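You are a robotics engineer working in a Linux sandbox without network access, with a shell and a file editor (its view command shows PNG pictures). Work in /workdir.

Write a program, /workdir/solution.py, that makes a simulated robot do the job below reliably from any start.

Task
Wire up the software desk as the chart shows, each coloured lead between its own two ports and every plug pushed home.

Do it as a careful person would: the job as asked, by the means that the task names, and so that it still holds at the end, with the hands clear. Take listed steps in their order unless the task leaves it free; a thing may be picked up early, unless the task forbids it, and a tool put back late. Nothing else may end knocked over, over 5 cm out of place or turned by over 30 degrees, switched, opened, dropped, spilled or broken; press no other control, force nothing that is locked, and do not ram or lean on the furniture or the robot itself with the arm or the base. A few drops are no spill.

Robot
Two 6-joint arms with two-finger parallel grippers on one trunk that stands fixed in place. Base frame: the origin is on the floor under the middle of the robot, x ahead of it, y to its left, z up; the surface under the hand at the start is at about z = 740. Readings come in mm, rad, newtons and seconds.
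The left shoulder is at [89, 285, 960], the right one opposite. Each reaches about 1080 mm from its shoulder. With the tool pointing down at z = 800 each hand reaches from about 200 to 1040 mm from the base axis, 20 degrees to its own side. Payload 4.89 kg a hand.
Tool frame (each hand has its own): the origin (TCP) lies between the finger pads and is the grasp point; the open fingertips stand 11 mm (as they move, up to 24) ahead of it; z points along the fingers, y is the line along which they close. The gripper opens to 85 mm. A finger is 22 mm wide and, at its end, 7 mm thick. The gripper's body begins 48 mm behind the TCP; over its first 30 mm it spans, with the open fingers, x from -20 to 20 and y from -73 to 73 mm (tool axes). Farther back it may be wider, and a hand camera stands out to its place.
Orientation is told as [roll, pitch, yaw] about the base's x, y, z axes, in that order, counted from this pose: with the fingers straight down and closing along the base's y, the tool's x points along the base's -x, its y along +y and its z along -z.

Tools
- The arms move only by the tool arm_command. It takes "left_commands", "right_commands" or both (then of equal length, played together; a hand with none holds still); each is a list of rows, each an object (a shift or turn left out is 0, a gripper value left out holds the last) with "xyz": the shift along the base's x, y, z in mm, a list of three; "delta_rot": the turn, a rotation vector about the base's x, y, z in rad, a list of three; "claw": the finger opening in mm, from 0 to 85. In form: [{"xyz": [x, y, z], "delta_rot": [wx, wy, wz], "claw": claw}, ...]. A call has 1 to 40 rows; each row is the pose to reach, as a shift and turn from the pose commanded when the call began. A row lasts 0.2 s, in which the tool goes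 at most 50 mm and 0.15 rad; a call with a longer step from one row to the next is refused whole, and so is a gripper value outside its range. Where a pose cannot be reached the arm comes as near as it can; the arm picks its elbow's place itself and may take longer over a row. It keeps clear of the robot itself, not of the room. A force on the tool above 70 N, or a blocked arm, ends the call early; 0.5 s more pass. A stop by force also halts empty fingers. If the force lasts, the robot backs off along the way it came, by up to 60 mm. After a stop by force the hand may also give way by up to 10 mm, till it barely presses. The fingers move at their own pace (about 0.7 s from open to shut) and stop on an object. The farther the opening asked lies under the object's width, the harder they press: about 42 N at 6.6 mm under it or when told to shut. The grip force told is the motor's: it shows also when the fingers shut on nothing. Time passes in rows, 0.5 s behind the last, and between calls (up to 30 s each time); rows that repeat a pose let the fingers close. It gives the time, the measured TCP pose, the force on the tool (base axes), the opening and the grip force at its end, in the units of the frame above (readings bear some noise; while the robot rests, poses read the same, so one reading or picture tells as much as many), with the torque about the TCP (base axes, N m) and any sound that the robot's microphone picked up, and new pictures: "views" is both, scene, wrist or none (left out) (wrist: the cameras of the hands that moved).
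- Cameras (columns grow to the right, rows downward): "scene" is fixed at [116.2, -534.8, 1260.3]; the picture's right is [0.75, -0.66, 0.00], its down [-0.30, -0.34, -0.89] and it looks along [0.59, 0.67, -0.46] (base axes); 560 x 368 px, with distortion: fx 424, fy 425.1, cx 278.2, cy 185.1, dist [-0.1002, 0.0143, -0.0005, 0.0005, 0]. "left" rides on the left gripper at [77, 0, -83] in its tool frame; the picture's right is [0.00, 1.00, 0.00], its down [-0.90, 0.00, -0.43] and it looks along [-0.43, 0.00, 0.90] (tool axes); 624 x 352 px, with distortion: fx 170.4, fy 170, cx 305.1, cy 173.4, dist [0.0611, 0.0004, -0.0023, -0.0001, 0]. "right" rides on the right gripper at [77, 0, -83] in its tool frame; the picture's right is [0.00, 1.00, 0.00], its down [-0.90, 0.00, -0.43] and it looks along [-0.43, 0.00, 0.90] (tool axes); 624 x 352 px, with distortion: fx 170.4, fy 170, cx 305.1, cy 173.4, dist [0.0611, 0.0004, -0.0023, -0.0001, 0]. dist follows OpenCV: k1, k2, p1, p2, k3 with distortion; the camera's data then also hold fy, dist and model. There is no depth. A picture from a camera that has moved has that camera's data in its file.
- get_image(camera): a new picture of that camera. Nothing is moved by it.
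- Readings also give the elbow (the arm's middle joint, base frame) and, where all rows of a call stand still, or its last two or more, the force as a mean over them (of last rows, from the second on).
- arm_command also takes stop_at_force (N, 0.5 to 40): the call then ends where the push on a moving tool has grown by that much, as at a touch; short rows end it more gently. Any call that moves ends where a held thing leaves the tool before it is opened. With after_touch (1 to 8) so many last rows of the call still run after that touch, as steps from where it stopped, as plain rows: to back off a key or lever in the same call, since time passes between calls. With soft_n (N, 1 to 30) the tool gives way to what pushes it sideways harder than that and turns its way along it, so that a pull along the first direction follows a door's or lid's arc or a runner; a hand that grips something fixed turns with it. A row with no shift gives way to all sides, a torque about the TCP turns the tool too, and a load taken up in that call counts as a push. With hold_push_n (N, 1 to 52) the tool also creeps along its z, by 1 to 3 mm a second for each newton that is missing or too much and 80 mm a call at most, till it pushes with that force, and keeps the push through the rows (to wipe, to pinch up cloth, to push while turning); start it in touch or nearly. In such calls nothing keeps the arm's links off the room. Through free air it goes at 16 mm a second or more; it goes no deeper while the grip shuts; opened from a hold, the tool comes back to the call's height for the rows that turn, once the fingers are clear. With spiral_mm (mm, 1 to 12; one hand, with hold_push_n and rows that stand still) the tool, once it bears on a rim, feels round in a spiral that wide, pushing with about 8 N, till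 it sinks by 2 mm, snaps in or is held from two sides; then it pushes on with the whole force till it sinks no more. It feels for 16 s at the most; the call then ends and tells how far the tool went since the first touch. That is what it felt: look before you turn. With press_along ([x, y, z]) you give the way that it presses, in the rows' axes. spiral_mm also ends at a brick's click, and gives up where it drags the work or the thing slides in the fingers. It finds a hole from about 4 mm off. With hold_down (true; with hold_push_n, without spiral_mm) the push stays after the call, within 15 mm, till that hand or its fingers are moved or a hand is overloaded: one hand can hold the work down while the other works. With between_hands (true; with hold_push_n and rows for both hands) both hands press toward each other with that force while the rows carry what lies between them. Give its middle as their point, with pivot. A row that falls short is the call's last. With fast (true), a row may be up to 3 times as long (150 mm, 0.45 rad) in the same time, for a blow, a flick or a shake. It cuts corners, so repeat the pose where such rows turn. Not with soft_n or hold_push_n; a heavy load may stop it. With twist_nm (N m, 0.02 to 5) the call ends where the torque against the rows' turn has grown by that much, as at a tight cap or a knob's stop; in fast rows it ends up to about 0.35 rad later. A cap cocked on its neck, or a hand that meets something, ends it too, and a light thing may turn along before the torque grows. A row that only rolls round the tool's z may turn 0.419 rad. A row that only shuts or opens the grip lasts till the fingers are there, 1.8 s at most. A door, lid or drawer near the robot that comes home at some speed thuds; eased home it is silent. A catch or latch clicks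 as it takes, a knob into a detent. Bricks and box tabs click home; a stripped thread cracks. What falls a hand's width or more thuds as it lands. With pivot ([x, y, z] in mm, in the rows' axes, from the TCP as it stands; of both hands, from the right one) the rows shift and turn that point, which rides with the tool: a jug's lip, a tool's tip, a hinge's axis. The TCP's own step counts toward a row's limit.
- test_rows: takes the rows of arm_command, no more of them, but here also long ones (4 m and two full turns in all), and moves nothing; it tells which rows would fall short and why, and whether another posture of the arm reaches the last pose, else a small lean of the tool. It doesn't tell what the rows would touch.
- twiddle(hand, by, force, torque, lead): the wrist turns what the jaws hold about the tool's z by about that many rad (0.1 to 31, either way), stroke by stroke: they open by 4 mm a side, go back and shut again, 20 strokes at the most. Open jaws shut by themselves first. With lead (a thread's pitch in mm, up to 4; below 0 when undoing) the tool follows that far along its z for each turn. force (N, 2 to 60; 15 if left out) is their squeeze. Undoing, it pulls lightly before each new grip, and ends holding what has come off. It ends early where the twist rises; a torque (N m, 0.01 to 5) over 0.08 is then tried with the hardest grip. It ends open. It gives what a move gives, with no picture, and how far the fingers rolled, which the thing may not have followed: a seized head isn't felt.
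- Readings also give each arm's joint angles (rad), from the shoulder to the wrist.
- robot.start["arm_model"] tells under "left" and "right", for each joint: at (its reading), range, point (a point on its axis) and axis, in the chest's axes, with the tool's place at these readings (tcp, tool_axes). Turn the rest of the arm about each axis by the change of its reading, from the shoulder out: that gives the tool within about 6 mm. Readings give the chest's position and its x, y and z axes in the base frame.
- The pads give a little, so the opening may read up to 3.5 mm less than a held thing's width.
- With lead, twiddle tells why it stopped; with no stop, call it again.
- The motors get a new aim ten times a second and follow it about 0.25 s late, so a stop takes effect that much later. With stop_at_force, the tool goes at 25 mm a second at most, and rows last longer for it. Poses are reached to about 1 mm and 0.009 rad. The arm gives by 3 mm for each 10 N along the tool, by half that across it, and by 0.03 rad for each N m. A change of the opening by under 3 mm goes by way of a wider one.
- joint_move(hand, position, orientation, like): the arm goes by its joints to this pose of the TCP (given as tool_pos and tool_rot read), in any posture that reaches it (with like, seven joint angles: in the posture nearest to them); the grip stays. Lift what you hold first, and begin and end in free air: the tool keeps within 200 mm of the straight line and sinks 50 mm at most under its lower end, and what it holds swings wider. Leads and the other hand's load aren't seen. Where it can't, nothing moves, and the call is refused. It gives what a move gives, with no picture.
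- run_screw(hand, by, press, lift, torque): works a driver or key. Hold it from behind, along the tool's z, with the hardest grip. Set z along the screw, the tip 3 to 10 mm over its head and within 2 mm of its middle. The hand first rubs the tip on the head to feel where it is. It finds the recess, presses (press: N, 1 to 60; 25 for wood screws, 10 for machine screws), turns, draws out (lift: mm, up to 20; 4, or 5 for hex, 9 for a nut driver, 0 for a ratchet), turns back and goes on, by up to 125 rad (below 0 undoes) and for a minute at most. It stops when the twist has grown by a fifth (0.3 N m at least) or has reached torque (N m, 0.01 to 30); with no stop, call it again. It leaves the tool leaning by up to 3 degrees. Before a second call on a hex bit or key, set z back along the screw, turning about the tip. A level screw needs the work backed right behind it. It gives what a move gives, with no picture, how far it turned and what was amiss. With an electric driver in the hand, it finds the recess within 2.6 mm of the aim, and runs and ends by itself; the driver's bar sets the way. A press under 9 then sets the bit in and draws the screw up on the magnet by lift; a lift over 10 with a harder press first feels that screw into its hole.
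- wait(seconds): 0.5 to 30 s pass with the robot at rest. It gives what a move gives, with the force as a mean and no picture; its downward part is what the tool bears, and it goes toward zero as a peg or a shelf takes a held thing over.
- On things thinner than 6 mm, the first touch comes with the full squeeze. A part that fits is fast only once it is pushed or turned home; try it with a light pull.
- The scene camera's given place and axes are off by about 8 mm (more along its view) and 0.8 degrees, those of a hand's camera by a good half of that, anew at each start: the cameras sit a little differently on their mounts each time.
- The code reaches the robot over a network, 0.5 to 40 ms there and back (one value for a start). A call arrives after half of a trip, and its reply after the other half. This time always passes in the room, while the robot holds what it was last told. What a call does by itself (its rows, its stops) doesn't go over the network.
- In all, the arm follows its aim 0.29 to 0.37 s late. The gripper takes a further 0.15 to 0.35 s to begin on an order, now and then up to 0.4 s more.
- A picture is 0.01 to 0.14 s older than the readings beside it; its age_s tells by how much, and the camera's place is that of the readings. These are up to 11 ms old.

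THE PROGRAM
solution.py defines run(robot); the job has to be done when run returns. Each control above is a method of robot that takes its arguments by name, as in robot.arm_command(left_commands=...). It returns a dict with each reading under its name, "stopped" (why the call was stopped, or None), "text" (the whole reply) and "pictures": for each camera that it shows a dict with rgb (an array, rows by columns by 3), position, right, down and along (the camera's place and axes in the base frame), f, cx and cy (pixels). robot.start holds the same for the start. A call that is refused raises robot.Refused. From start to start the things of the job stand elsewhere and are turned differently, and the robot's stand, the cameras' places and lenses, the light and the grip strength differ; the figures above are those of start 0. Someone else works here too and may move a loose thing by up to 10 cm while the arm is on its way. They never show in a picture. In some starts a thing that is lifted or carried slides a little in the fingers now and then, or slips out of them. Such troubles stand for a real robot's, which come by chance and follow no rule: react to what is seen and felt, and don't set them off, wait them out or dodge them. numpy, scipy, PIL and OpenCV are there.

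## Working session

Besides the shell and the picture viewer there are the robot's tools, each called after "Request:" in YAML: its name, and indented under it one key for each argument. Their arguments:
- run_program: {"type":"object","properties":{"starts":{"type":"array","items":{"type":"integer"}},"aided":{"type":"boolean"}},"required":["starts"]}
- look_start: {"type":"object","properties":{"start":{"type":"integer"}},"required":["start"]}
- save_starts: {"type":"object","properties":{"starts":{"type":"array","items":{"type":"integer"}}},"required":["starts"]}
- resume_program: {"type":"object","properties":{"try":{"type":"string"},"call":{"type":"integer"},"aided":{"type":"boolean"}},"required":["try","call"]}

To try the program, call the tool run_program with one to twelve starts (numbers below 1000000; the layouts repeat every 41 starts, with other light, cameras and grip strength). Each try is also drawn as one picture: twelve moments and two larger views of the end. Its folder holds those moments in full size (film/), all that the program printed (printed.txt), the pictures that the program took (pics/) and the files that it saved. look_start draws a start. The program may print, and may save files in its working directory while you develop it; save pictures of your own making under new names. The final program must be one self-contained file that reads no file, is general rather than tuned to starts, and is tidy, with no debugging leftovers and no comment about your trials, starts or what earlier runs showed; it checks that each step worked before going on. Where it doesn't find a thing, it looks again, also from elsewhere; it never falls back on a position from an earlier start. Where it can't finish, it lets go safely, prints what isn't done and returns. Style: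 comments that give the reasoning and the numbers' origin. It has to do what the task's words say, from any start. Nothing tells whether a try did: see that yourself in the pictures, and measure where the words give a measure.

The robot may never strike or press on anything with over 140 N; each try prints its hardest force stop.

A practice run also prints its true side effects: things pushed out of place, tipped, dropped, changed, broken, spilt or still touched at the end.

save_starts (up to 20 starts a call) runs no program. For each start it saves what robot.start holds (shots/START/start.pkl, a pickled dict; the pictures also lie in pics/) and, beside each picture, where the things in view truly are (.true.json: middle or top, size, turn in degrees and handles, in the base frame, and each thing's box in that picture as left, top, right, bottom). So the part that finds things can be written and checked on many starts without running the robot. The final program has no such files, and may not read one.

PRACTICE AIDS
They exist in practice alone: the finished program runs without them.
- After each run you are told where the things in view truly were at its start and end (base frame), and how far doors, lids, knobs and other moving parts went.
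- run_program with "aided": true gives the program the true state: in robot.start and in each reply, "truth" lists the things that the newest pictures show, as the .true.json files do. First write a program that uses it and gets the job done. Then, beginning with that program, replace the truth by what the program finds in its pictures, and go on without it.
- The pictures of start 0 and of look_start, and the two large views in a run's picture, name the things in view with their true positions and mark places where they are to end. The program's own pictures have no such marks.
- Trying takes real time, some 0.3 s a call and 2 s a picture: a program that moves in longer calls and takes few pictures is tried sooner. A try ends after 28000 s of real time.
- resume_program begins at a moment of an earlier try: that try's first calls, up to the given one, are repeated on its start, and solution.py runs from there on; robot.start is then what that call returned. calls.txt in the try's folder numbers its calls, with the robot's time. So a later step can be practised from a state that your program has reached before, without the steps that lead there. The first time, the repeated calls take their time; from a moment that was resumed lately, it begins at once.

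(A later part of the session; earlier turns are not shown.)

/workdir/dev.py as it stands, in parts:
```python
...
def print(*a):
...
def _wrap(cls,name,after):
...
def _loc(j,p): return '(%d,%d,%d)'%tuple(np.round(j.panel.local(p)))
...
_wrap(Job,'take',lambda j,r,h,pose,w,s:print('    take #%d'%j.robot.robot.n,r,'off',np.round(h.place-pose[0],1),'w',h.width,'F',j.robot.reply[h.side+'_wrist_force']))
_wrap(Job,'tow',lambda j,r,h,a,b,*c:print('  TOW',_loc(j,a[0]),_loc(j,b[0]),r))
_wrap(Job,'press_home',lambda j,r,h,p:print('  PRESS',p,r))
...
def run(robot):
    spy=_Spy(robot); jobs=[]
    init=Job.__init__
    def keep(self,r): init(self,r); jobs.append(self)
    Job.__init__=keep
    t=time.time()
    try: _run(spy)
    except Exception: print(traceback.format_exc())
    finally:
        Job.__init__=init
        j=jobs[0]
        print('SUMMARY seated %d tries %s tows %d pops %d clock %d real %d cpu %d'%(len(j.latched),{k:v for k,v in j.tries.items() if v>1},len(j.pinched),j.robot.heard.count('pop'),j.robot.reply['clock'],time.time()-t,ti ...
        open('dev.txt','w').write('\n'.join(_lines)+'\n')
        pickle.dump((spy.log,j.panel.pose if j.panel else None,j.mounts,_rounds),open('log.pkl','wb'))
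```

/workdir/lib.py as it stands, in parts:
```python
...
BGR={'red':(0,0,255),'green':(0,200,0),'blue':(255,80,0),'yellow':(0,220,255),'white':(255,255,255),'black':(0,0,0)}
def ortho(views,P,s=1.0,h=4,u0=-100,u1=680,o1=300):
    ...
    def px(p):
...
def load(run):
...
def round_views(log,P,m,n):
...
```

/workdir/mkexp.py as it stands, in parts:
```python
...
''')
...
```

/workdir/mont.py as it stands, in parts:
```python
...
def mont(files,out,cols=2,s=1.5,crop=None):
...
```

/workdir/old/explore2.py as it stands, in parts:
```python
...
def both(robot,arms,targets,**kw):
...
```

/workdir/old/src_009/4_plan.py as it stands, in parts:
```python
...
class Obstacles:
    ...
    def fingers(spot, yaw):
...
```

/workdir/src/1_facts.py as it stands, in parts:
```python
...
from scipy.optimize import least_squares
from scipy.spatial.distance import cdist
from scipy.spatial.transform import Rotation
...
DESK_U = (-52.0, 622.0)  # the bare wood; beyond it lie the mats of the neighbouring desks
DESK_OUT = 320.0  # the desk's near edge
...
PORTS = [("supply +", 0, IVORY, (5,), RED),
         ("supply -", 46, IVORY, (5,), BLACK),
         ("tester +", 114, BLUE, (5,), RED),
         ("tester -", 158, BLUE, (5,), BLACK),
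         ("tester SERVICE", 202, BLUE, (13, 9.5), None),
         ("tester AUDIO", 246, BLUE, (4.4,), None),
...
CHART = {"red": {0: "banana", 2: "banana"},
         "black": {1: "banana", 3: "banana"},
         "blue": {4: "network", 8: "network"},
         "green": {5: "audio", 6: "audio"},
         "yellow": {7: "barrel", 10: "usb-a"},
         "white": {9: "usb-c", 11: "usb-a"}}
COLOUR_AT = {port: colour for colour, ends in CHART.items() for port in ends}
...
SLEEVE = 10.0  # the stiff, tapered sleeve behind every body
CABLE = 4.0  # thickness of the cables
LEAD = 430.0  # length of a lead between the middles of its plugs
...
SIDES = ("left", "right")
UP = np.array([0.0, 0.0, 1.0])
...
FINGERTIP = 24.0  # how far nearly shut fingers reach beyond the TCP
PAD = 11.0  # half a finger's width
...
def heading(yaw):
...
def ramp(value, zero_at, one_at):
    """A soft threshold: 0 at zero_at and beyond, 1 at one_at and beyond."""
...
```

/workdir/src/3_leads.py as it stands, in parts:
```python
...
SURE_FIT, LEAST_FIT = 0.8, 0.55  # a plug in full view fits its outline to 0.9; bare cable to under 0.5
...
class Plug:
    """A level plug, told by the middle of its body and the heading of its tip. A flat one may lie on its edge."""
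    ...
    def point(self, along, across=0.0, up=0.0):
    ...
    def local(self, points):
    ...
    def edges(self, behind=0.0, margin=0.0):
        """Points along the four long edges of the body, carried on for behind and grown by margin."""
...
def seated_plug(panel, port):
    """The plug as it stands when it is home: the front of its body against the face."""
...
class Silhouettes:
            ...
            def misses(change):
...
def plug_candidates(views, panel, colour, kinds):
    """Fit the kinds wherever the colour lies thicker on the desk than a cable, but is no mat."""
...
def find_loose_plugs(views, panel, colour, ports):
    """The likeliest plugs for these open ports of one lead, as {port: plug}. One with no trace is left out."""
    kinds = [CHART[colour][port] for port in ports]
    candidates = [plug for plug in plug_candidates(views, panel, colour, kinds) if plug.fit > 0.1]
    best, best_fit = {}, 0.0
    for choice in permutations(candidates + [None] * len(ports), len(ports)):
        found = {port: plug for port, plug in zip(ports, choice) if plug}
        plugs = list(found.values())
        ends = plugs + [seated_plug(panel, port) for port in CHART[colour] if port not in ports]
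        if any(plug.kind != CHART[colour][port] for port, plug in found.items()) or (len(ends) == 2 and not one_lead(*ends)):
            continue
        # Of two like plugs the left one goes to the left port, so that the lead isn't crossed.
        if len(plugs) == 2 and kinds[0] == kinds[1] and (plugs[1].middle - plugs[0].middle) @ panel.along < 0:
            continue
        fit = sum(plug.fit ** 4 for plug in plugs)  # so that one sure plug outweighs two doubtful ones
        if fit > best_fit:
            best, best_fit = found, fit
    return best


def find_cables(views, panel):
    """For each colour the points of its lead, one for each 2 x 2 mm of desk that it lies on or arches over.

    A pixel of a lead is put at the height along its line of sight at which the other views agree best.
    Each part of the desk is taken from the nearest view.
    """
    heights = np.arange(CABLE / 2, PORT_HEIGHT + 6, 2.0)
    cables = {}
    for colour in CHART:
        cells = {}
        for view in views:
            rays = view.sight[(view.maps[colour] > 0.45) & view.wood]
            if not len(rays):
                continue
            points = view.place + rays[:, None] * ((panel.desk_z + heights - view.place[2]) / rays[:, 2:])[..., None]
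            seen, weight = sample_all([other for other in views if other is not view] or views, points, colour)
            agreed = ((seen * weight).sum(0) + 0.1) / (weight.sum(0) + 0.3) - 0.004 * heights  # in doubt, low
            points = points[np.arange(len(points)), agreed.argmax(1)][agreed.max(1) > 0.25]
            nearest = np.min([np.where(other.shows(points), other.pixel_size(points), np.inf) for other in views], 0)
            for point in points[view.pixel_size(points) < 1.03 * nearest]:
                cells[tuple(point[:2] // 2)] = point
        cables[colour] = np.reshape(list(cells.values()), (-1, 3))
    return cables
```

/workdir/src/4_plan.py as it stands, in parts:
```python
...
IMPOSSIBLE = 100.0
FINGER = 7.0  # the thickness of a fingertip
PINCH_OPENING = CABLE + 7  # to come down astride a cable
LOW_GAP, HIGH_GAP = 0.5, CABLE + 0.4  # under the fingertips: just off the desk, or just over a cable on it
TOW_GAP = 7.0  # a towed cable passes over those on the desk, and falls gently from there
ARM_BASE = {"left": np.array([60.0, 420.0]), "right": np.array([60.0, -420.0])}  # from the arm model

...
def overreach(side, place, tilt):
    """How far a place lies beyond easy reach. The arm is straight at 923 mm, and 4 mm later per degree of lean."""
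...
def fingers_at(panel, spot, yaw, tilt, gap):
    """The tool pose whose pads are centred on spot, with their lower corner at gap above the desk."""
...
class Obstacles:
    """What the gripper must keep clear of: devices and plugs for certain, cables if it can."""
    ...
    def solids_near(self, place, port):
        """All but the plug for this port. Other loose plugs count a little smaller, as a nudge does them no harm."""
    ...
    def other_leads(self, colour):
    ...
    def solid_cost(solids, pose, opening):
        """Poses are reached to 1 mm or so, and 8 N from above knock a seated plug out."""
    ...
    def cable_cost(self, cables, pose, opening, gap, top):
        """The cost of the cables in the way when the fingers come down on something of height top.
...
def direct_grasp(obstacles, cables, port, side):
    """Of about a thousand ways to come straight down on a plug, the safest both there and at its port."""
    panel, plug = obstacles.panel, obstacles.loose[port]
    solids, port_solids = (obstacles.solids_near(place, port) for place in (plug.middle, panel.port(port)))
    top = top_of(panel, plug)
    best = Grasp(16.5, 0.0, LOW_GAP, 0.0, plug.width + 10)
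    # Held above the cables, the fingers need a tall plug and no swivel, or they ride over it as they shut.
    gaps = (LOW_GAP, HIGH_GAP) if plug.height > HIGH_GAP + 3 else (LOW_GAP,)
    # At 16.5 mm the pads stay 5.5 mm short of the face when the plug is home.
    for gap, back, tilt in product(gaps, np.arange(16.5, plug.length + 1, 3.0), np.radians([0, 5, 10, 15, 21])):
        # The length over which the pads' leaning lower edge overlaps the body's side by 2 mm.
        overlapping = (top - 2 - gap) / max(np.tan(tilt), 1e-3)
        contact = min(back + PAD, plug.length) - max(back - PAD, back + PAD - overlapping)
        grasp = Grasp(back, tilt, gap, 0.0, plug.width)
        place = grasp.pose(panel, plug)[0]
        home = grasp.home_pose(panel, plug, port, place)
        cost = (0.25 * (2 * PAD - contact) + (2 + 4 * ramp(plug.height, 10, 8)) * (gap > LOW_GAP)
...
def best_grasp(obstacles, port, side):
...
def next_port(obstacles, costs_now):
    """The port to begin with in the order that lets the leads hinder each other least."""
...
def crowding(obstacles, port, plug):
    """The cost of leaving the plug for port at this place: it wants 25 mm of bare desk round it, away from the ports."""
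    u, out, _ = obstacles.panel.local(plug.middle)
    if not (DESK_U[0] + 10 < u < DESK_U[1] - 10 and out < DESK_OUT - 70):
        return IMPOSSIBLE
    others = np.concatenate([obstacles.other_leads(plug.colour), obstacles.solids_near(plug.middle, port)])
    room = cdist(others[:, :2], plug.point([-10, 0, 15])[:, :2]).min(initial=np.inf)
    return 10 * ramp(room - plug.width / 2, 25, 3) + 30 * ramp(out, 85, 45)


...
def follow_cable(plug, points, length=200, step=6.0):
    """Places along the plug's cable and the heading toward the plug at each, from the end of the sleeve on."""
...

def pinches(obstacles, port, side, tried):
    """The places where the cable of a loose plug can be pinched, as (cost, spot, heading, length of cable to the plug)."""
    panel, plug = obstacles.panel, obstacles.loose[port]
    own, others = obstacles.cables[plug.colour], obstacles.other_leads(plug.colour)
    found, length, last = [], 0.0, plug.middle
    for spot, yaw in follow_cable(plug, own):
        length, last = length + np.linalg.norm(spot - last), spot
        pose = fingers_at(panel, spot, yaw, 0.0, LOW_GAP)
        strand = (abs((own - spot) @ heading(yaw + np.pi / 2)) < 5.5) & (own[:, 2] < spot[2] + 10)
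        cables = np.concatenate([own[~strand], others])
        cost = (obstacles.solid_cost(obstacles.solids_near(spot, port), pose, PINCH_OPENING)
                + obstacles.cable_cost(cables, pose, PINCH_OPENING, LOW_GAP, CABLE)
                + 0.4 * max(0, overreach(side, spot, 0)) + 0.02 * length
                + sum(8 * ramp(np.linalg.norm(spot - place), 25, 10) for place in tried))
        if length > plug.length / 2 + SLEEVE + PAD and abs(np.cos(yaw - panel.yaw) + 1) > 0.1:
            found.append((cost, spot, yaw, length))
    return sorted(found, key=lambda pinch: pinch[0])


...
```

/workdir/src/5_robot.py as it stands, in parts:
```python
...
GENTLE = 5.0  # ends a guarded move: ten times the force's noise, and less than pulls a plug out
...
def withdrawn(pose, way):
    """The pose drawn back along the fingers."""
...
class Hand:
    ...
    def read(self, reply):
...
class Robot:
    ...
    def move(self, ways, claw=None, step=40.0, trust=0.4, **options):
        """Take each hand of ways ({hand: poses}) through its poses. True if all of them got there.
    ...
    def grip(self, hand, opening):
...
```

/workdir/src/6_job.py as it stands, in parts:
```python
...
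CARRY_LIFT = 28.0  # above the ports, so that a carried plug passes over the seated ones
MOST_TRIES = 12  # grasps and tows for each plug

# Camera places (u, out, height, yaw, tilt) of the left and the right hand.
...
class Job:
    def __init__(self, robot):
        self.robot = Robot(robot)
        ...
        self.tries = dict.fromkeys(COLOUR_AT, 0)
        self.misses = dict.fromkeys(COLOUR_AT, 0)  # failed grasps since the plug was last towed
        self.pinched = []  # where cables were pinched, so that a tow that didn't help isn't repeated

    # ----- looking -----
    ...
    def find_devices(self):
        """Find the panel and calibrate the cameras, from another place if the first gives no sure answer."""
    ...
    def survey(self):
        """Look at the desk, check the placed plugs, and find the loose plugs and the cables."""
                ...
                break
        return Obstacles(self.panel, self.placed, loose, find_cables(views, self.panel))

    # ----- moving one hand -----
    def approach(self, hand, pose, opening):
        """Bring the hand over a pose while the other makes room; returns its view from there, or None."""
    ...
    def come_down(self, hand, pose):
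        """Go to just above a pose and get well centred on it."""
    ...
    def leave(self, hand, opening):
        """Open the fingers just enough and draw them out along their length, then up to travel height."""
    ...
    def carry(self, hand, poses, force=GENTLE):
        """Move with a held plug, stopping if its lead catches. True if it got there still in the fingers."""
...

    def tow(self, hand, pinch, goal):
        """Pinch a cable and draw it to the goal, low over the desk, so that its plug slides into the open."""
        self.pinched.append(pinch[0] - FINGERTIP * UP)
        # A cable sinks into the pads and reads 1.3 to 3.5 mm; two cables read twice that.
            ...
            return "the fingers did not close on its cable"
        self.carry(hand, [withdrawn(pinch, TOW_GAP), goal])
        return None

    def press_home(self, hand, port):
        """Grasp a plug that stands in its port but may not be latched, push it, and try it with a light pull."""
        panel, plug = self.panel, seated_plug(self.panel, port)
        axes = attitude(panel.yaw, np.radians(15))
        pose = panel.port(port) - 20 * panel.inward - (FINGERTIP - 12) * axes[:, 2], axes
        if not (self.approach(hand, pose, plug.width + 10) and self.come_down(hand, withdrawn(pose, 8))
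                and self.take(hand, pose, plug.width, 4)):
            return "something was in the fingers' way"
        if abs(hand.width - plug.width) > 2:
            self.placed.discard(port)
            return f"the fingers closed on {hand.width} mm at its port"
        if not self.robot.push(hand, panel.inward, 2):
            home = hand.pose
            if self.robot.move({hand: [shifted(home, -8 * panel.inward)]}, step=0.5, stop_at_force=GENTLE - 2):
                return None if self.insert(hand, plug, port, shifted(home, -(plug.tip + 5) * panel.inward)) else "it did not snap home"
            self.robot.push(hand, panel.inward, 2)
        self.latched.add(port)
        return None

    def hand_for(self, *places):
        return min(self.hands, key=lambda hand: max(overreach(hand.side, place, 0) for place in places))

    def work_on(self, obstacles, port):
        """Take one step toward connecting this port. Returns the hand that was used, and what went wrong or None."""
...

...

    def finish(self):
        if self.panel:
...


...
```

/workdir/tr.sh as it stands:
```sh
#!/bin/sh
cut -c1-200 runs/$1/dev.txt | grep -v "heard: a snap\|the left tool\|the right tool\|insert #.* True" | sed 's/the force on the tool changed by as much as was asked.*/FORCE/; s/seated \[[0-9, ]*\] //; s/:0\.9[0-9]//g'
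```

View /workdir/v/a.png

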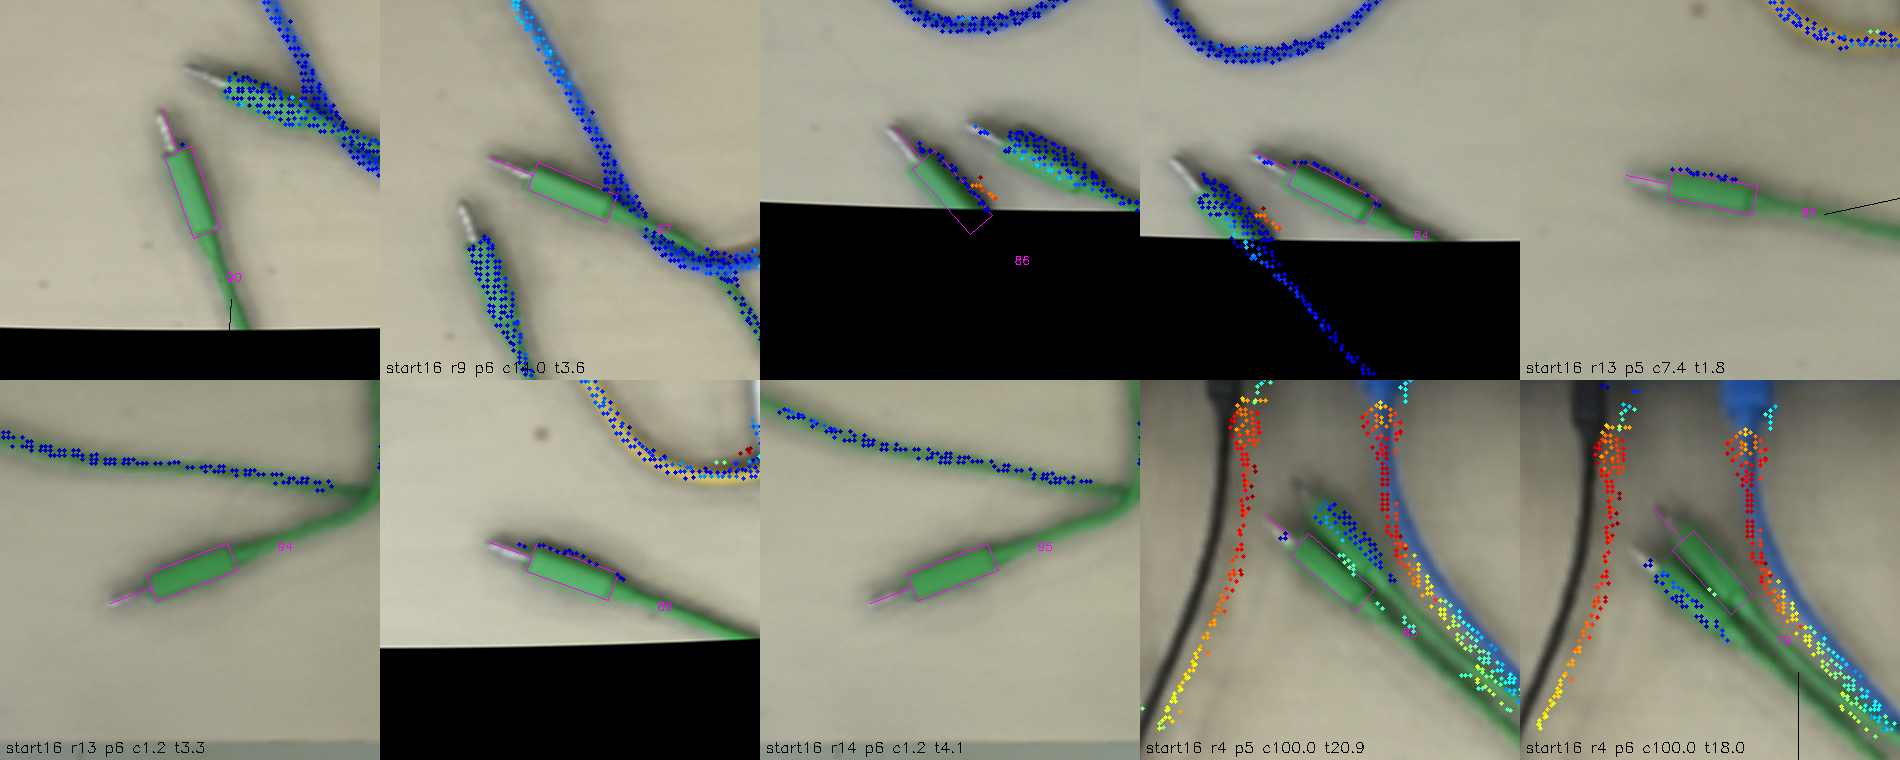

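```bash
cd /workdir && cat e1.py; for r in 010 011 012; do echo == $r; ./tr.sh ${r}_start16 | head -40; done; python - <<'E'
import pickle
s=pickle.load(open('shots/0/start.pkl','rb'))
for side in ('left','right'):
    m=s['arm_model'][side]
    print(side,[ (j['at'],j['range']) for j in (m['joints'] if 'joints' in m else m)])
E
```

```text
def show(j,h,t): print('X',t,'#%d'%j.robot.robot.n,np.round(j.panel.local(h.place),1),h.force,h.width,j.robot.heard[-2:])
def see(j):
    ob=j.survey();print('X',[(k,_loc(j,p.middle),round(np.degrees(p.yaw)),round(float(p.fit),2)) for k,p in ob.loose.items()]);return ob
def body(j):
    P=j.panel;R=j.robot
    ob=see(j);a,b=ob.loose[5],ob.loose[6]
    h=R.hands['left'];side=np.sign((a.middle-b.middle)@a.left);yaw=(a.yaw+b.yaw)/2
    away=side*heading(yaw+np.pi/2)
    spot=(a.point(-a.length/2-14)+b.point(-b.length/2-14))/2;spot[2]=P.desk_z+1
    axes=turned(attitude(yaw,np.radians(22)),-side*np.radians(30)*heading(yaw))
    corners=np.array([[x,y,24] for x in (-11,11) for y in (-7,7)])@axes.T;c=corners[corners[:,2].argmin()]
    print('X',corners.round(1).tolist(),away.round(2))
    pose=spot-c,axes
    j.approach(h,pose,0);R.move({h:[shifted(pose,12*UP)]},step=5,stop_at_force=5);R.settle(h,shifted(pose,12*UP),UP,0.5);show(j,h,'above')
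    R.move({h:[pose]},step=1.5,trust=0,stop_at_force=5);show(j,h,'touch');print('X',(h.place-pose[0]).round(1))
    R.move({h:[shifted(h.pose,35*away)]},step=4,trust=0,stop_at_force=8);show(j,h,'moved')
    j.leave(h,0);see(j)
== 010
#3 r0 t=523 loose 5:0.86 6:0.80 9:0.85
X (185,70,4) (190,62,7)
X above #6 [182.1  73.3  46.4] [-0.2  0.   0.3] 0.1 []
     #7 stopped in row 17 (left hand): FORCE
X touch #7 [182.7  73.   32.6] [0.8 0.3 0.2] 0.1 []
X dragged #8 [163.1  95.9  25.2] [-0.4  0.3 -0.5] 0.1 []
#15 r1 t=566 loose 5:0.41 6:0.41 9:0.85
X [(5, '(185,66,5)', 92), (6, '(189,76,6)', 68), (9, '(423,31,5)', 13)]
    take #20 True off [-0.1 -0.1  0.3] w 9.9 F [0.1, -0.5, -0.4]
     #22 stopped in row 5 (left hand): FORCE
  PRESS 2 None
X press None
X pressed #23 [114.   23.1  43.7] [-7.2 -6.3  9.3] 9.9 []
X pull #24 [114.2  23.1  43.7] [-6.3 -4.6  7.5] 9.9 []
X pull #25 [114.1  23.2  43.6] [-3.2 -6.5  6.6] 9.9 []
X pull #26 [114.1  23.3  43.4] [ 1.4 -7.2  7.3] 9.9 []
X pull #27 [114.1  23.3  43.4] [ 1.2 -7.7  6.8] 9.9 []
X pull #28 [114.1  23.4  43.3] [ 6.2 -7.4  6.3] 9.9 []
X pull #29 [114.2  23.4  43.2] [ 7.5 -6.9  6.5] 9.9 []
X pull #30 [113.9  24.1  43.4] [ 7.9 -7.5  5.8] 9.9 []
X False
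    take #38 True off [-0.4 -0.1 -0.5] w 10.1 F [-1.0, -1.5, -0.9]
     #40 stopped in row 7 (right hand): FORCE
  PRESS 7 None
X press None
X pressed #41 [352.1  23.2  43.2] [-6.7 -4.2  1.4] 10.1 []
X pull #42 [351.9  23.3  43. ] [-4.7 -5.4  0.1] 10.1 []
X pull #43 [352.   23.3  43. ] [-2.4 -2.6  1.5] 10.1 []
X pull #44 [351.9  23.3  43. ] [ 0.3 -3.9 -0.2] 10.1 []
X pull #45 [352.   23.4  42.9] [ 1.4 -2.5  1.6] 10.1 []
X pull #46 [352.   23.4  42.9] [ 4.3 -3.3  0. ] 10.1 []
X pull #47 [352.   23.6  42.9] [ 7.2 -2.9  0.4] 10.1 []
X pull #48 [352.   23.6  42.9] [ 8.7 -1.9 -0.3] 10.1 []
X False
#54 r2 t=737 loose 5:0.85 6:0.79 9:0.86
SUMMARY seated 9 tries {} tows 0 pops 0 clock 737 real 236 cpu 25
== 011
#3 r0 t=523 loose 5:0.86 6:0.80 9:0.86
X [(5, '(185,70,4)', 50, 0.86), (6, '(190,62,7)', 43, 0.8), (9, '(423,31,5)', 13, 0.86)]
X above #7 [187.   65.6  45.9] [0.6 0.6 0.4] 0.1 []
     #8 stopped in row 16 (left hand): FORCE
X touch #8 [187.   66.1  32.8] [-0.2  0.5  1.7] 0.1 []
X opened #9 [187.2  67.2  32.3] [-2.1  0.4  0.2] 34.7 []
#14 r1 t=554 loose 5:0.88 6:0.88 9:0.86
X [(5, '(186,72,4)', 51, 0.88), (6, '(194,60,6)', 51, 0.88), (9, '(423,32,5)', 13, 0.86)]
X above #17 [186.   71.8  46.1] [-0.3  0.2 -0.1] 0.2 []
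     #18 stopped in row 17 (left hand): FORCE
X touch #18 [186.4  71.2  33. ] [ 1.  -0.1  1.4] 0.2 []
X dragged #19 [193.   76.5  32.6] [1.6 0.4 5.1] 0.2 []
X dragged #20 [201.3  83.8  32.8] [0.5 0.9 1.8] 0.2 []
#25 r2 t=587 loose 5:0.84 6:0.88 9:0.87
X [(5, '(194,77,4)', 50, 0.84), (6, '(194,62,7)', 50, 0.88), (9, '(423,31,5)', 13, 0.87)]
SUMMARY seated 9 tries {} tows 0 pops 0 clock 587 real 73 cpu 14
== 012
#3 r0 t=523 loose 5:0.86 6:0.80 9:0.86
X [(5, '(185,70,5)', 50, 0.86), (6, '(190,62,7)', 43, 0.8), (9, '(423,31,5)', 13, 0.86)]
X [[24.2, 3.6, -12.2], [15.3, 11.9, -19.2], [13.2, -14.1, -19.3], [4.4, -5.8, -26.3]] [-0.73  0.69  0.  ]
X above #7 [201.5  89.1  39.2] [0.6 0.6 0.4] 0.1 []
X touch #8 [201.5  89.   28.4] [-0.3  0.4  3.8] 0.1 []
X [0.2 0.3 1.1]
X moved #9 [176.8 114.   28.5] [ 0.7 -0.3  0.3] 0.1 []
#14 r1 t=555 loose 5:0.75 6:0.77 9:0.86
X [(5, '(158,105,5)', 68, 0.75), (6, '(160,95,6)', 66, 0.77), (9, '(423,31,5)', 13, 0.86)]
SUMMARY seated 9 tries {} tows 0 pops 0 clock 555 real 46 cpu 11Traceback (most recent call last):
  File "<stdin>", line 5, in <module>
TypeError: string indices must be integers, not 'str'
```

```bash
cd /workdir && python - <<'E'
import pickle,json,glob,numpy as np
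s=pickle.load(open('shots/0/start.pkl','rb'))
m=s['arm_model']['left'];print(m.keys() if isinstance(m,dict) else m)
for k,v in m.items():
    if isinstance(v,dict): print(k,v.get('at'),v.get('range'))
    elif isinstance(v,list) and isinstance(v[0],dict): print([(j['at'],j['range']) for j in v])
exec(open('lib.py').read())
for n in range(20):
    things={}
    for f in glob.glob(f'shots/{n}/pics/*.true.json'):
        d=json.load(open(f))
        for t in d['things']: things[(t['name'],tuple(t.get('centre',t.get('top',[]))))]=t
    if n==0: print(sorted({k[0] for k in things}),[k for k in d if k!='things'])
    print(n,[(k[0].split()[0],int(k[1][0]),int(k[1][1])) for k in things if 'patch' in k[0]])
E
cat t3.py | head -30
```

```text
dict_keys(['at', 'range', 'point', 'axis', 'slides', 'tcp', 'tool_axes'])
['black banana plug', 'black patch lead', 'blue network plug', 'blue patch lead', 'green audio plug', 'green patch lead', 'red banana plug', 'red patch lead', 'white patch lead', 'yellow barrel plug', 'yellow patch lead', 'yellow usb plug'] ['time_s']
0 [('red', 548, 211), ('black', 603, 356), ('blue', 587, -9), ('green', 568, 136), ('yellow', 567, -236), ('white', 642, -130)]
1 [('red', 679, 123), ('black', 680, 311), ('blue', 578, -79), ('green', 608, 38), ('yellow', 563, -220), ('white', 681, -116)]
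2 [('red', 676, 90), ('black', 577, 164), ('blue', 658, -65), ('green', 621, -9), ('yellow', 575, -337), ('white', 548, -43)]
3 [('red', 633, 115), ('black', 703, 223), ('blue', 634, -69), ('green', 711, 73), ('yellow', 678, -204), ('white', 609, -129)]
4 [('red', 544, 23), ('black', 521, 186), ('blue', 555, -200), ('green', 588, -76), ('yellow', 580, -318), ('white', 497, -282)]
5 [('red', 606, 215), ('black', 601, 269), ('blue', 636, 21), ('green', 631, 158), ('yellow', 690, -123), ('white', 665, -84)]
6 [('red', 652, 73), ('black', 613, 214), ('blue', 582, -193), ('green', 649, -123), ('yellow', 661, -379), ('white', 618, -245)]
7 [('red', 667, 133), ('black', 646, 200), ('blue', 634, -155), ('green', 725, -61), ('yellow', 735, -275), ('white', 579, -100)]
8 [('red', 634, 240), ('black', 633, 346), ('blue', 682, 99), ('green', 677, 175), ('yellow', 681, -188), ('white', 699, -73)]
9 [('red', 593, 115), ('black', 516, 262), ('blue', 573, -7), ('green', 615, -14), ('yellow', 640, -304), ('white', 520, -144)]
10 [('red', 630, 190), ('black', 656, 272), ('blue', 627, -44), ('green', 585, 49), ('yellow', 668, -236), ('white', 623, -239)]
11 [('red', 661, 257), ('black', 597, 271), ('blue', 642, -47), ('green', 629, 132), ('yellow', 677, -186), ('white', 579, -39)]
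12 [('red', 618, 11), ('black', 471, 41), ('blue', 575, -38), ('green', 545, -7), ('yellow', 631, -301), ('white', 526, -189)]
13 [('red', 569, 141), ('black', 575, 273), ('blue', 588, 4), ('green', 615, 71), ('yellow', 615, -262), ('white', 538, -88)]
14 [('red', 682, 61), ('black', 673, 232), ('blue', 586, -70), ('green', 669, 81), ('yellow', 683, -201), ('white', 678, -68)]
15 [('red', 668, 107), ('black', 650, 280), ('blue', 673, -84), ('green', 690, -44), ('yellow', 725, -370), ('white', 604, -230)]
16 [('red', 730, 21), ('black', 679, 225), ('blue', 713, -80), ('green', 734, -47), ('yellow', 719, -422), ('white', 696, -246)]
17 [('red', 650, 176), ('black', 719, 186), ('blue', 614, -39), ('green', 647, -15), ('yellow', 632, -261), ('white', 689, -266)]
18 [('red', 648, 203), ('black', 599, 259), ('blue', 582, -84), ('green', 659, 42), ('yellow', 696, -210), ('white', 629, -230)]
19 [('red', 623, 155), ('black', 588, 247), ('blue', 543, -96), ('green', 600, 7), ('yellow', 507, -347), ('white', 633, -259)]
exec(open('lib.py').read())
for run in ('008_start0','008_start3'):
    log,P,m,rounds=load(run)
    for i in (0,5,9,-1):
        vs=round_views(log,P,m,rounds[i][0])[:4]
        o=[]
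        for k in range(12):
            home=seated_plug(P,k);p=refit(vs,home);a,c,z=home.local(p.middle)
            o.append('%d%s:%.2f'%(k,'*'*(k in rounds[i][1]),p.fit)+('(%.0f,%.0f,%.0f)'%(a,c,z) if p.fit>.3 else ''))
        print(run,i,' '.join(o))
log,P,m,rounds=load('008_start3')
for r in log[367:374]: print(r['n'],r['right_tool_pos'],r['right_tool_rot'],r['right_wrist_force'],r['right_width'],list(r['pictures']),r['stopped'])
vs=round_views(log,P,m,rounds[-1][0])[:4]
ims=[cv2.resize(v.rgb[100:260,112:512,::-1],None,fx=1.55,fy=1.55,interpolation=cv2.INTER_CUBIC) for v in (vs[0],vs[2])]
ims+=[cv2.resize(np.uint8(np.dstack([v.maps['black']*255,v.maps['black']*255,v.weights['black']*120])[100:260,112:512]),None,fx=1.55,fy=1.55,interpolation=cv2.INTER_CUBIC) for v in (vs[0],vs[2])]
h=[r for r in log[367:374] if r['pictures']][0]
ims.insert(2,cv2.resize(h['pictures']['right']['rgb'][130:222,190:420,::-1],None,fx=2.7,fy=2.7,interpolation=cv2.INTER_CUBIC))
mont(ims,'v/a.png',3,1)
```

```bash
cd /workdir && python - <<'E'
import pickle
s=pickle.load(open('shots/0/start.pkl','rb'))
m=s['arm_model']['left'];print(m['at'],m['range'])
E
cat > t11.py <<'E'
exec(open('lib.py').read())
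# which cable points the length filter drops
ims=[]
for run,sel in eval(sys.argv[1]):
  log,P,m,rounds=load(run)
  for i in sel:
    vs=round_views(log,P,m,rounds[i][0]);im,px=ortho(vs,P,1.25,o1=330,u0=-70,u1=640)
    keep=find_cables(vs,P);f=long_pieces
    long_pieces=lambda p:p
    allp=find_cables(vs,P);long_pieces=f
    im=(im*0.6).astype(np.uint8)
    for c in CHART:
        k={tuple(q) for q in keep[c]}
        for q in allp[c]:
            if tuple(q) in k: cv2.circle(im,tuple(px(q).tolist()),0,BGR[c],-1)
            else: cv2.circle(im,tuple(px(q).tolist()),1,(255,0,255) if c=='black' else (255,255,0),-1)
    ims.append(im)
mont(ims,'v/a.png',2,1)
E
python - <<'E'
p='/workdir/src/3_leads.py';s=open(p).read()
s=s.replace('''def find_cables(views, panel):
''','''def long_pieces(points):
    """The points that hang together over more than a plug's length. The rest is glints and plugs' dark edges."""
    if not len(points):
        return points
    piece = connected_components(cdist(points[:, :2], points[:, :2]) < 9)[1]  # 9 mm bridge a crossing
    extent = np.array([np.linalg.norm(np.ptp(points[piece == k, :2], axis=0)) for k in range(piece.max() + 1)])
    return points[(extent[piece] > 50) | (np.bincount(piece)[piece] > 40)]


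def find_cables(views, panel):
''')
s=s.replace("cables[colour] = np.reshape(list(cells.values()), (-1, 3))","cables[colour] = long_pieces(np.reshape(list(cells.values()), (-1, 3)))")
open(p,'w').write(s)
p='/workdir/src/1_facts.py';s=open(p).read()
s=s.replace("from scipy.spatial.distance","from scipy.sparse.csgraph import connected_components\nfrom scipy.spatial.distance")
open(p,'w').write(s)
E
python t11.py "[('013_start16',[4,13]),('014_start2',[0,13])]"
```

```text
[-0.21293, 0.18605, 0.0, 1.52594, 1.71217, 1.5708, -0.21293] [[-2.96706, 2.96706], [-1.65806, 1.95477], [0.0, 0.0], [0.03491, 2.86234], [-1.15192, 4.76475], [-2.96706, 2.96706], [-3.05433, 3.05433]]
```

View /workdir/v/a.png

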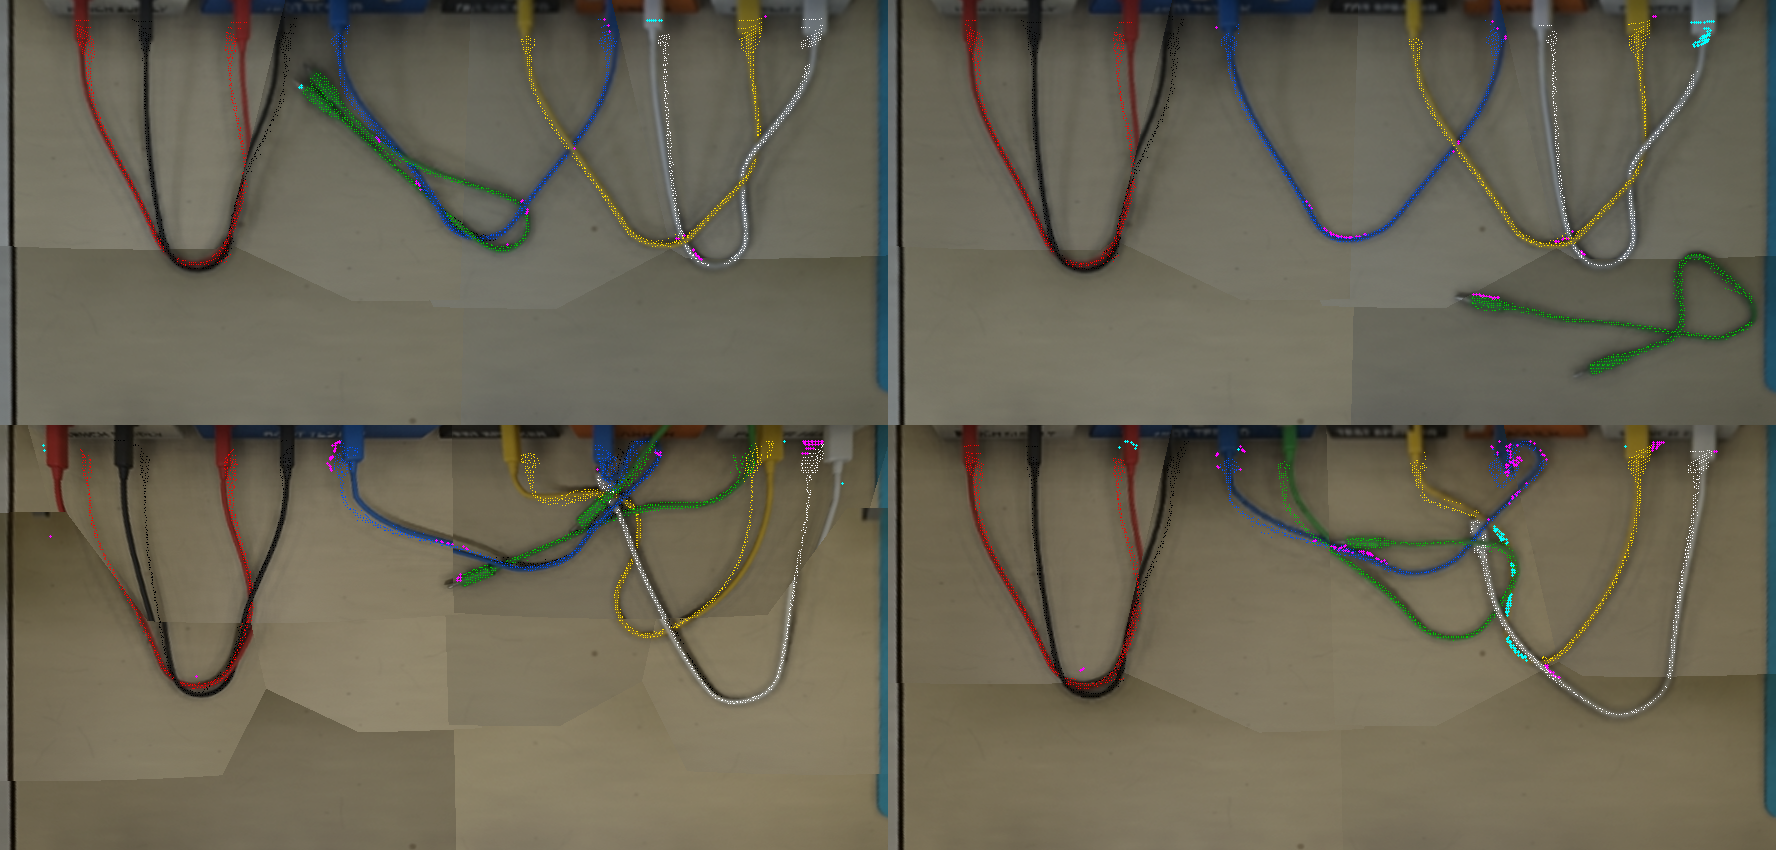

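```bash
cd /workdir && python - <<'E'
exec(open('lib.py').read())
log,P,m,rounds=load('013_start16')
for r in log[150:240:7]:
    p=np.array(r['right_tool_pos']);q=r['right_joint angles'];print(r['n'],p,np.round(r['right_tool_rot'],2),q[0],round(np.arctan2(p[1]+420,p[0]-60),2),q[6])
for r in log[54:60]:
    p=np.array(r['left_tool_pos']);q=r['left_joint angles'];print(r['n'],p,np.round(r['left_tool_rot'],2),q[0],round(np.arctan2(p[1]-420,p[0]-60),2),q[6])
E
cat runs/013_start16/printed.txt | tail -5; ls runs/013_start16
```

```text
151 [ 626.3 -405.6  771.5] [-0.    0.    1.48] -0.213 0.03 -1.691
158 [ 646.  -236.8  783.1] [ 0.   -0.09  1.39] 0.049 0.3 -1.34
165 [ 846.9 -351.8  912. ] [0. 0. 0.] -0.086 0.09 -0.084
172 [ 615.6 -358.   771.5] [-0.   -0.    1.22] -0.131 0.11 -1.347
179 [ 655.3 -275.3  895.4] [ 0.   -0.09  1.02] -0.012 0.24 -1.03
186 [ 677.  -252.6  911.3] [-0. -0.  0.] 0.054 0.26 0.056
193 [ 630.2 -322.4  778.8] [0.   0.   1.08] -0.065 0.17 -1.14
200 [ 806.3 -180.9  911.4] [ 0. -0. -0.] 0.138 0.31 0.14
207 [ 634.2 -355.2  782.8] [ 0.   -0.09  0.69] -0.15 0.11 -0.843
214 [ 846.9 -352.4  911.8] [ 0.01  0.   -0.01] -0.087 0.09 -0.084
221 [ 615.8 -368.9  765. ] [ 0.   -0.    0.65] -0.152 0.09 -0.801
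228 [ 877.7 -252.6  856.3] [-0.  0.  0.] 0.042 0.2 0.04
235 [ 644.6 -437.3  767.8] [-0.   -0.18  0.9 ] -0.33 -0.03 -1.225
55 [697.  219.1 986.1] [-0. -0. -0.] 0.103 -0.31 0.099
56 [697.  219.  986.1] [-0. -0. -0.] 0.103 -0.31 0.099
57 [697.  219.  986.1] [-0. -0. -0.] 0.103 -0.31 0.099
58 [697.  219.  986.1] [-0. -0. -0.] 0.103 -0.31 0.099
59 [697.  219.1 986.1] [-0. -0. -0.] 0.103 -0.31 0.099
60 [697.1 219.1 986.1] [-0. -0. -0.] 0.103 -0.31 0.099
The green plug for speaker LINE: there is no room to grasp it.
The green plug for speaker LINE: there is no room to grasp it.
The green plug for speaker LINE: there is no room to grasp it.
Not done: green to speaker LINE.
SUMMARY seated 11 tries {5: 11, 6: 12, 9: 4} tows 15 pops 0 clock 1403 real 852 cpu 132
calls.txt
dev.txt
film
film.png
log.pkl
pics
printed.txt
solution.py
```

```bash
cd /workdir && cp -r src old/src_014 && python - <<'E'
def sub(p,a,b,n=1):
    s=open(p).read();assert s.count(a)>=1,(p,a);open(p,'w').write(s.replace(a,b))
p='src/3_leads.py'
sub(p,'''"""The points that hang together over more than a plug's length. The rest is glints and plugs' dark edges."""''',
'''"""The points that hang together over more than a plug's length, which glints and dark edges don't."""''')
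sub(p,'''        cables[colour] = long_pieces(np.reshape(list(cells.values()), (-1, 3)))
''','''        points = np.reshape(list(cells.values()), (-1, 3))
        cables[colour] = long_pieces(points) if colour in ("black", "white") else points
''')
sub(p,'''    candidates = [plug for plug in plug_candidates(views, panel, colour, kinds) if plug.fit > 0.1]
''','''    candidates = [plug for plug in plug_candidates(views, panel, colour, kinds)
                  if plug.fit > 0.1 and panel.local(plug.middle)[1] < DESK_OUT]
''')
p='src/4_plan.py'
sub(p,'''ARM_BASE =''','''PARTING = 22.0  # the opening at which two plugs have rolled out from under the fingertips
WRIST = np.radians(150)  # the last joint turns by 175 degrees, and the arm's own swing takes up to 25 of them
ARM_BASE =''')
sub(p,'''    # Held above the cables, the fingers need a tall plug and no swivel, or they ride over it as they shut.
    gaps = (LOW_GAP, HIGH_GAP) if plug.height > HIGH_GAP + 3 else (LOW_GAP,)
''','''    if abs(plug.yaw) > WRIST:
        return best
    # Held above the cables, the fingers need a tall, square plug and no swivel, or they ride over it as they shut.
    gaps = (LOW_GAP, HIGH_GAP) if plug.height > HIGH_GAP + 3 and plug.width != plug.height else (LOW_GAP,)
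''')
sub(p,'''    if not (DESK_U[0] + 10 < u < DESK_U[1] - 10 and out < DESK_OUT - 70):
        return IMPOSSIBLE
''','''    if not (DESK_U[0] + 10 < u < DESK_U[1] - 10 and out < DESK_OUT - 30):
        return IMPOSSIBLE
''')
sub(p,'''    return 10 * ramp(room - plug.width / 2, 25, 3) + 30 * ramp(out, 85, 45)
''','''    too_far = min(max(overreach(side, place, 0) for place in (plug.middle, obstacles.panel.port(port))) for side in SIDES)
    return (10 * ramp(room - plug.width / 2, 25, 3) + 30 * ramp(out, 85, 45) + 10 * ramp(out, 200, DESK_OUT - 30)
            + 10 * ramp(too_far, 30, 150) + 10 * ramp(abs(plug.yaw), WRIST - 0.5, WRIST))
''')
s=open(p).read()
i=s.index('def pinches(');
s=s[:i]+'''def hidden_plug(port, other_end, cables):
    """A stand-in for a plug that can't be seen: where its cable, followed from the other end, goes out of sight."""
    colour = COLOUR_AT[port]
    trail = follow_cable(other_end, cables[colour], LEAD)
    if len(trail) < 15:
        return None
    place, yaw = trail[-1]
    return Plug(colour, CHART[colour][port], place - 25 * heading(yaw), yaw + np.pi)


def folded(yaw):
    """Of a heading and its opposite, the one toward the devices. It keeps the hand's camera away from them."""
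    return (yaw + np.pi / 2) % np.pi - np.pi / 2


def pinches(obstacles, port, side, tried):
    """The places to pinch the cable of a loose plug, best first, as (cost, spot, heading, way to the plug)."""
    panel, plug = obstacles.panel, obstacles.loose[port]
    own, others = obstacles.cables[plug.colour], obstacles.other_leads(plug.colour)
    found, length, last = [], 0.0, plug.middle
    for spot, yaw in follow_cable(plug, own):
        length, last = length + np.linalg.norm(spot - last), spot
        pose = fingers_at(panel, spot, folded(yaw), 0.0, LOW_GAP)
        strand = (abs((own - spot) @ heading(yaw + np.pi / 2)) < 5.5) & (own[:, 2] < spot[2] + 10)
        cables = np.concatenate([own[~strand], others])
        cost = (obstacles.solid_cost(obstacles.solids_near(spot, port), pose, PINCH_OPENING)
                + obstacles.cable_cost(cables, pose, PINCH_OPENING, LOW_GAP, CABLE)
                + 0.4 * max(0, overreach(side, spot, 0)) + 0.02 * length
                + sum(8 * ramp(np.linalg.norm(spot - place), 25, 10) for place in tried))
        if length > plug.length / 2 + SLEEVE + PAD:
            found.append((cost, spot, yaw, length))
    return sorted(found, key=lambda pinch: pinch[0])


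def best_tow(obstacles, port, side, tried):
    """Where to pinch the cable of an awkward plug, and where to draw it so that the plug comes into the open.

    Returns the cost and the tool poses of both. The plug trails after the fingers on its length of cable.
    """
    panel, plug = obstacles.panel, obstacles.loose[port]
    others = obstacles.other_leads(plug.colour)
    anchors = [panel.port(end) for end in CHART[plug.colour] if end in obstacles.seated]
    best = IMPOSSIBLE, None, None
    for pinch_cost, spot, yaw, length in pinches(obstacles, port, side, tried)[:8]:
        for way, turn in product((35, 55, 80, 105), np.radians(np.arange(-112.5, 113, 22.5))):
            goal = spot - way * heading(yaw + turn)
            towed_yaw = np.arctan2(*(plug.middle - goal)[1::-1])
            reach = min(np.linalg.norm(plug.middle - spot), np.linalg.norm(plug.middle - goal))
            towed = Plug(plug.colour, plug.kind, goal + reach * heading(towed_yaw), towed_yaw)
            taut = any(length + np.linalg.norm(goal - anchor) > LEAD - 50 for anchor in anchors)
            u, out, _ = panel.local(goal)
            on_desk = DESK_U[0] < u < DESK_U[1] and out < DESK_OUT - 50
            if taut or not on_desk or np.linalg.norm(towed.middle - plug.middle) < 20:
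                continue
            # Ploughing through a lead that arches over the desk draws it tight against the fingers.
            passed = cdist(others[:, :2], np.linspace(spot, goal, 8)[2:, :2]).min(1) < PAD
            cost = (pinch_cost + 0.02 * way + 0.6 * crowding(obstacles, port, towed)
                    + 0.4 * max(0, overreach(side, goal, 0)) + min(5, 0.1 * np.sum(passed & (panel.local(others)[2] > 7))))
            if not anchors:  # the rest of the lead is pushed ahead, and shall not go over the desk's edge
                cost += 2 + 6 * ramp(out, 170, DESK_OUT - 50)
            if cost < best[0]:
                goal_yaw = np.clip(folded(yaw) + folded(towed_yaw - yaw), -WRIST, WRIST)
                pose = fingers_at(panel, goal, goal_yaw, 0.0, TOW_GAP)
                cost += obstacles.solid_cost(obstacles.solids_near(goal, port), pose, 2 * PINCH_OPENING)
                best = min(best, (cost, fingers_at(panel, spot, folded(yaw), 0.0, LOW_GAP), pose), key=lambda tow: tow[0])
    return best


def best_parting(obstacles, port, tried):
    """Where to set the shut fingertips to part a plug from another that lies along it: the cost and the pose."""
    panel, plug = obstacles.panel, obstacles.loose[port]
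    best = IMPOSSIBLE, None
    for other in obstacles.loose.values():
        along, across, _ = plug.local(other.middle)
        crack = abs(across) - (plug.width + other.width) / 2
        if other is plug or other.fit < LEAST_FIT or abs(along) > plug.length or crack > FINGER + 3:
            continue
        spot = plug.point(along / 2, np.sign(across) * (plug.width + crack) / 2)
        pose = fingers_at(panel, spot, folded(plug.yaw + folded(other.yaw - plug.yaw) / 2), 0.0, LOW_GAP)
        cost = (obstacles.solid_cost(obstacles.fixed, pose, PARTING)
                + obstacles.cable_cost(obstacles.other_leads(plug.colour), pose, 0, plug.height, plug.height)
                + sum(3 * (np.linalg.norm(spot - place) < 15) for place in tried))
        best = min(best, (cost, pose), key=lambda parting: parting[0])
    return best


'''
open(p,'w').write(s)
p='src/6_job.py'
s=open(p).read()
i=s.index('    def work_on(');j=s.index('    def finish(')
s=s[:i]+'''    def plan(self, obstacles, port):
        """The cheapest next step for a loose plug, as its cost, the hand and a function that takes the step."""
        plug, steps = obstacles.loose[port], [(IMPOSSIBLE, None, None)]
        if plug.fit > LEAST_FIT:
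            hand = self.hand_for(plug.middle, self.panel.port(port))
            grasp = best_grasp(obstacles, port, hand.side)
            # A grasp that has failed is worse than it looks.
            steps.append((grasp.cost + 5 * self.misses[port], hand, partial(self.connect, hand, obstacles, port, grasp)))
        if steps[-1][0] > DETOUR:
            hand = self.hand_for(plug.middle)
            cost, *poses = best_tow(obstacles, port, hand.side, self.touched)
            steps.append((DETOUR + cost, hand, partial(self.tow, hand, port, *poses)))
            cost, pose = best_parting(obstacles, port, self.touched)
            steps.append((DETOUR + cost, hand, partial(self.part, hand, port, pose)))
        return min(steps, key=lambda step: step[0])

    def choose(self, obstacles):
        """The port to work on next, the hand and the step; None if there is nothing that can be done."""
        for port in sorted(self.placed - self.latched):
            if self.tries[port] < MOST_TRIES:
                hand = self.hand_for(self.panel.port(port))
                return port, hand, partial(self.press_home, hand, port)
        plans = {port: self.plan(obstacles, port) for port in obstacles.loose if self.tries[port] < MOST_TRIES}
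        # A plug that is doubtful or awkward may be freed by moving the others, so it waits if it can.
        delays = {port: 0.7 * cost + 0.5 * self.tries[port] + 10 * max(0, SURE_FIT - obstacles.loose[port].fit)
                  for port, (cost, _, _) in plans.items() if cost < IMPOSSIBLE}
        if not delays:
            return None
        port = next_port(obstacles, delays)
        return port, *plans[port][1:]

    def wire_up(self):
        if not self.find_devices():
            print("The devices were not found.")
            return
        idle = 0
        while idle < 3:  # fresh pictures may show a way that the last ones didn't
            obstacles = self.survey()
            if len(self.latched) == len(PORTS):
                return
            choice = self.choose(obstacles)
            idle = 0 if choice else idle + 1
            if choice:
                port, hand, step = choice
                self.tries[port] += 1
                trouble = step()
                self.leave(hand, hand.width + 8)
                if trouble:
                    self.misses[port] += step.func == self.connect
                    print(f"The {COLOUR_AT[port]} plug for {PORTS[port][0]}: {trouble}.")

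'''+s[j:]
open(p,'w').write(s)
sub(p,'''MOST_TRIES = 12  # grasps and tows for each plug
''','''MOST_TRIES = 12  # steps of any kind for each plug
DETOUR = 7.0  # the cost of a step that only makes a plug easier to grasp
''')
sub(p,'''        self.pinched = []  # where cables were pinched, so that a tow that didn't help isn't repeated
''','''        self.touched = []  # where leads were towed or parted, so that what didn't help isn't repeated
''')
sub(p,'''failed grasps since the plug was last towed''','''failed grasps since the plug was last moved''')
sub(p,'''    def tow(self, hand, pinch, goal):''','''    def tow(self, hand, port, pinch, goal):''')
sub(p,'''self.pinched.append(pinch[0] - FINGERTIP * UP)''','''self.touched.append(pinch[0] - FINGERTIP * UP)''')
sub(p,'''        self.carry(hand, [withdrawn(pinch, TOW_GAP), goal])
        return None
''','''        self.carry(hand, [withdrawn(pinch, TOW_GAP), goal])
        self.misses[port] = 0
        return None

    def part(self, hand, port, pose):
        """Open the fingertips on the crack between two plugs, which rolls them apart, until they pass between them."""
        self.touched.append(pose[0] - FINGERTIP * UP)
        if not self.approach(hand, pose, 0):
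            return "the hand did not get over it"
        for _ in range(3):
            self.robot.grip(hand, 0)
            if not self.come_down(hand, withdrawn(pose, 5)):
                return "something was in the fingers' way"
            through = self.robot.move({hand: [pose]}, step=1.5, trust=0.0, stop_at_force=GENTLE - 2)
            if not through:
                self.robot.move({hand: [withdrawn(hand.pose, -1.5)]}, trust=0.0)  # about 5 N, as the arm gives
            self.robot.grip(hand, PARTING)
            if through:
                break
            self.robot.move({hand: [withdrawn(pose, 20)]}, step=10)
        self.misses[port] = 0
        return None
''')
sub(p,'''        return Obstacles(self.panel, self.placed, loose, find_cables(views, self.panel))
''','''        cables = find_cables(views, self.panel)
        ends = {**loose, **{port: seated_plug(self.panel, port) for port in self.placed}}
        for port, other in (pair for ports in CHART.values() for pair in permutations(ports)):
            stand_in = port not in ends and other in ends and hidden_plug(port, ends[other], cables)
            if stand_in:
                loose[port] = stand_in
        return Obstacles(self.panel, self.placed, loose, cables)
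''')
sub('dev.py',"_wrap(Job,'tow',lambda j,r,h,a,b,*c:print('  TOW',_loc(j,a[0]),_loc(j,b[0]),r))","_wrap(Job,'tow',lambda j,r,h,p,a,b:print('  TOW',p,_loc(j,a[0]),_loc(j,b[0]),r))\n_wrap(Job,'part',lambda j,r,h,p,a:print('  PART',p,_loc(j,a[0]),r))")
sub('dev.py',"j.pinched","j.touched")
E
python mkexp.py 009_start16:9,009_start2:11,009_start12:13,009_start0:10
```

```text
1487 solution.py
009_start16 call 173
009_start2 call 173
009_start12 call 220
009_start0 call 176
```

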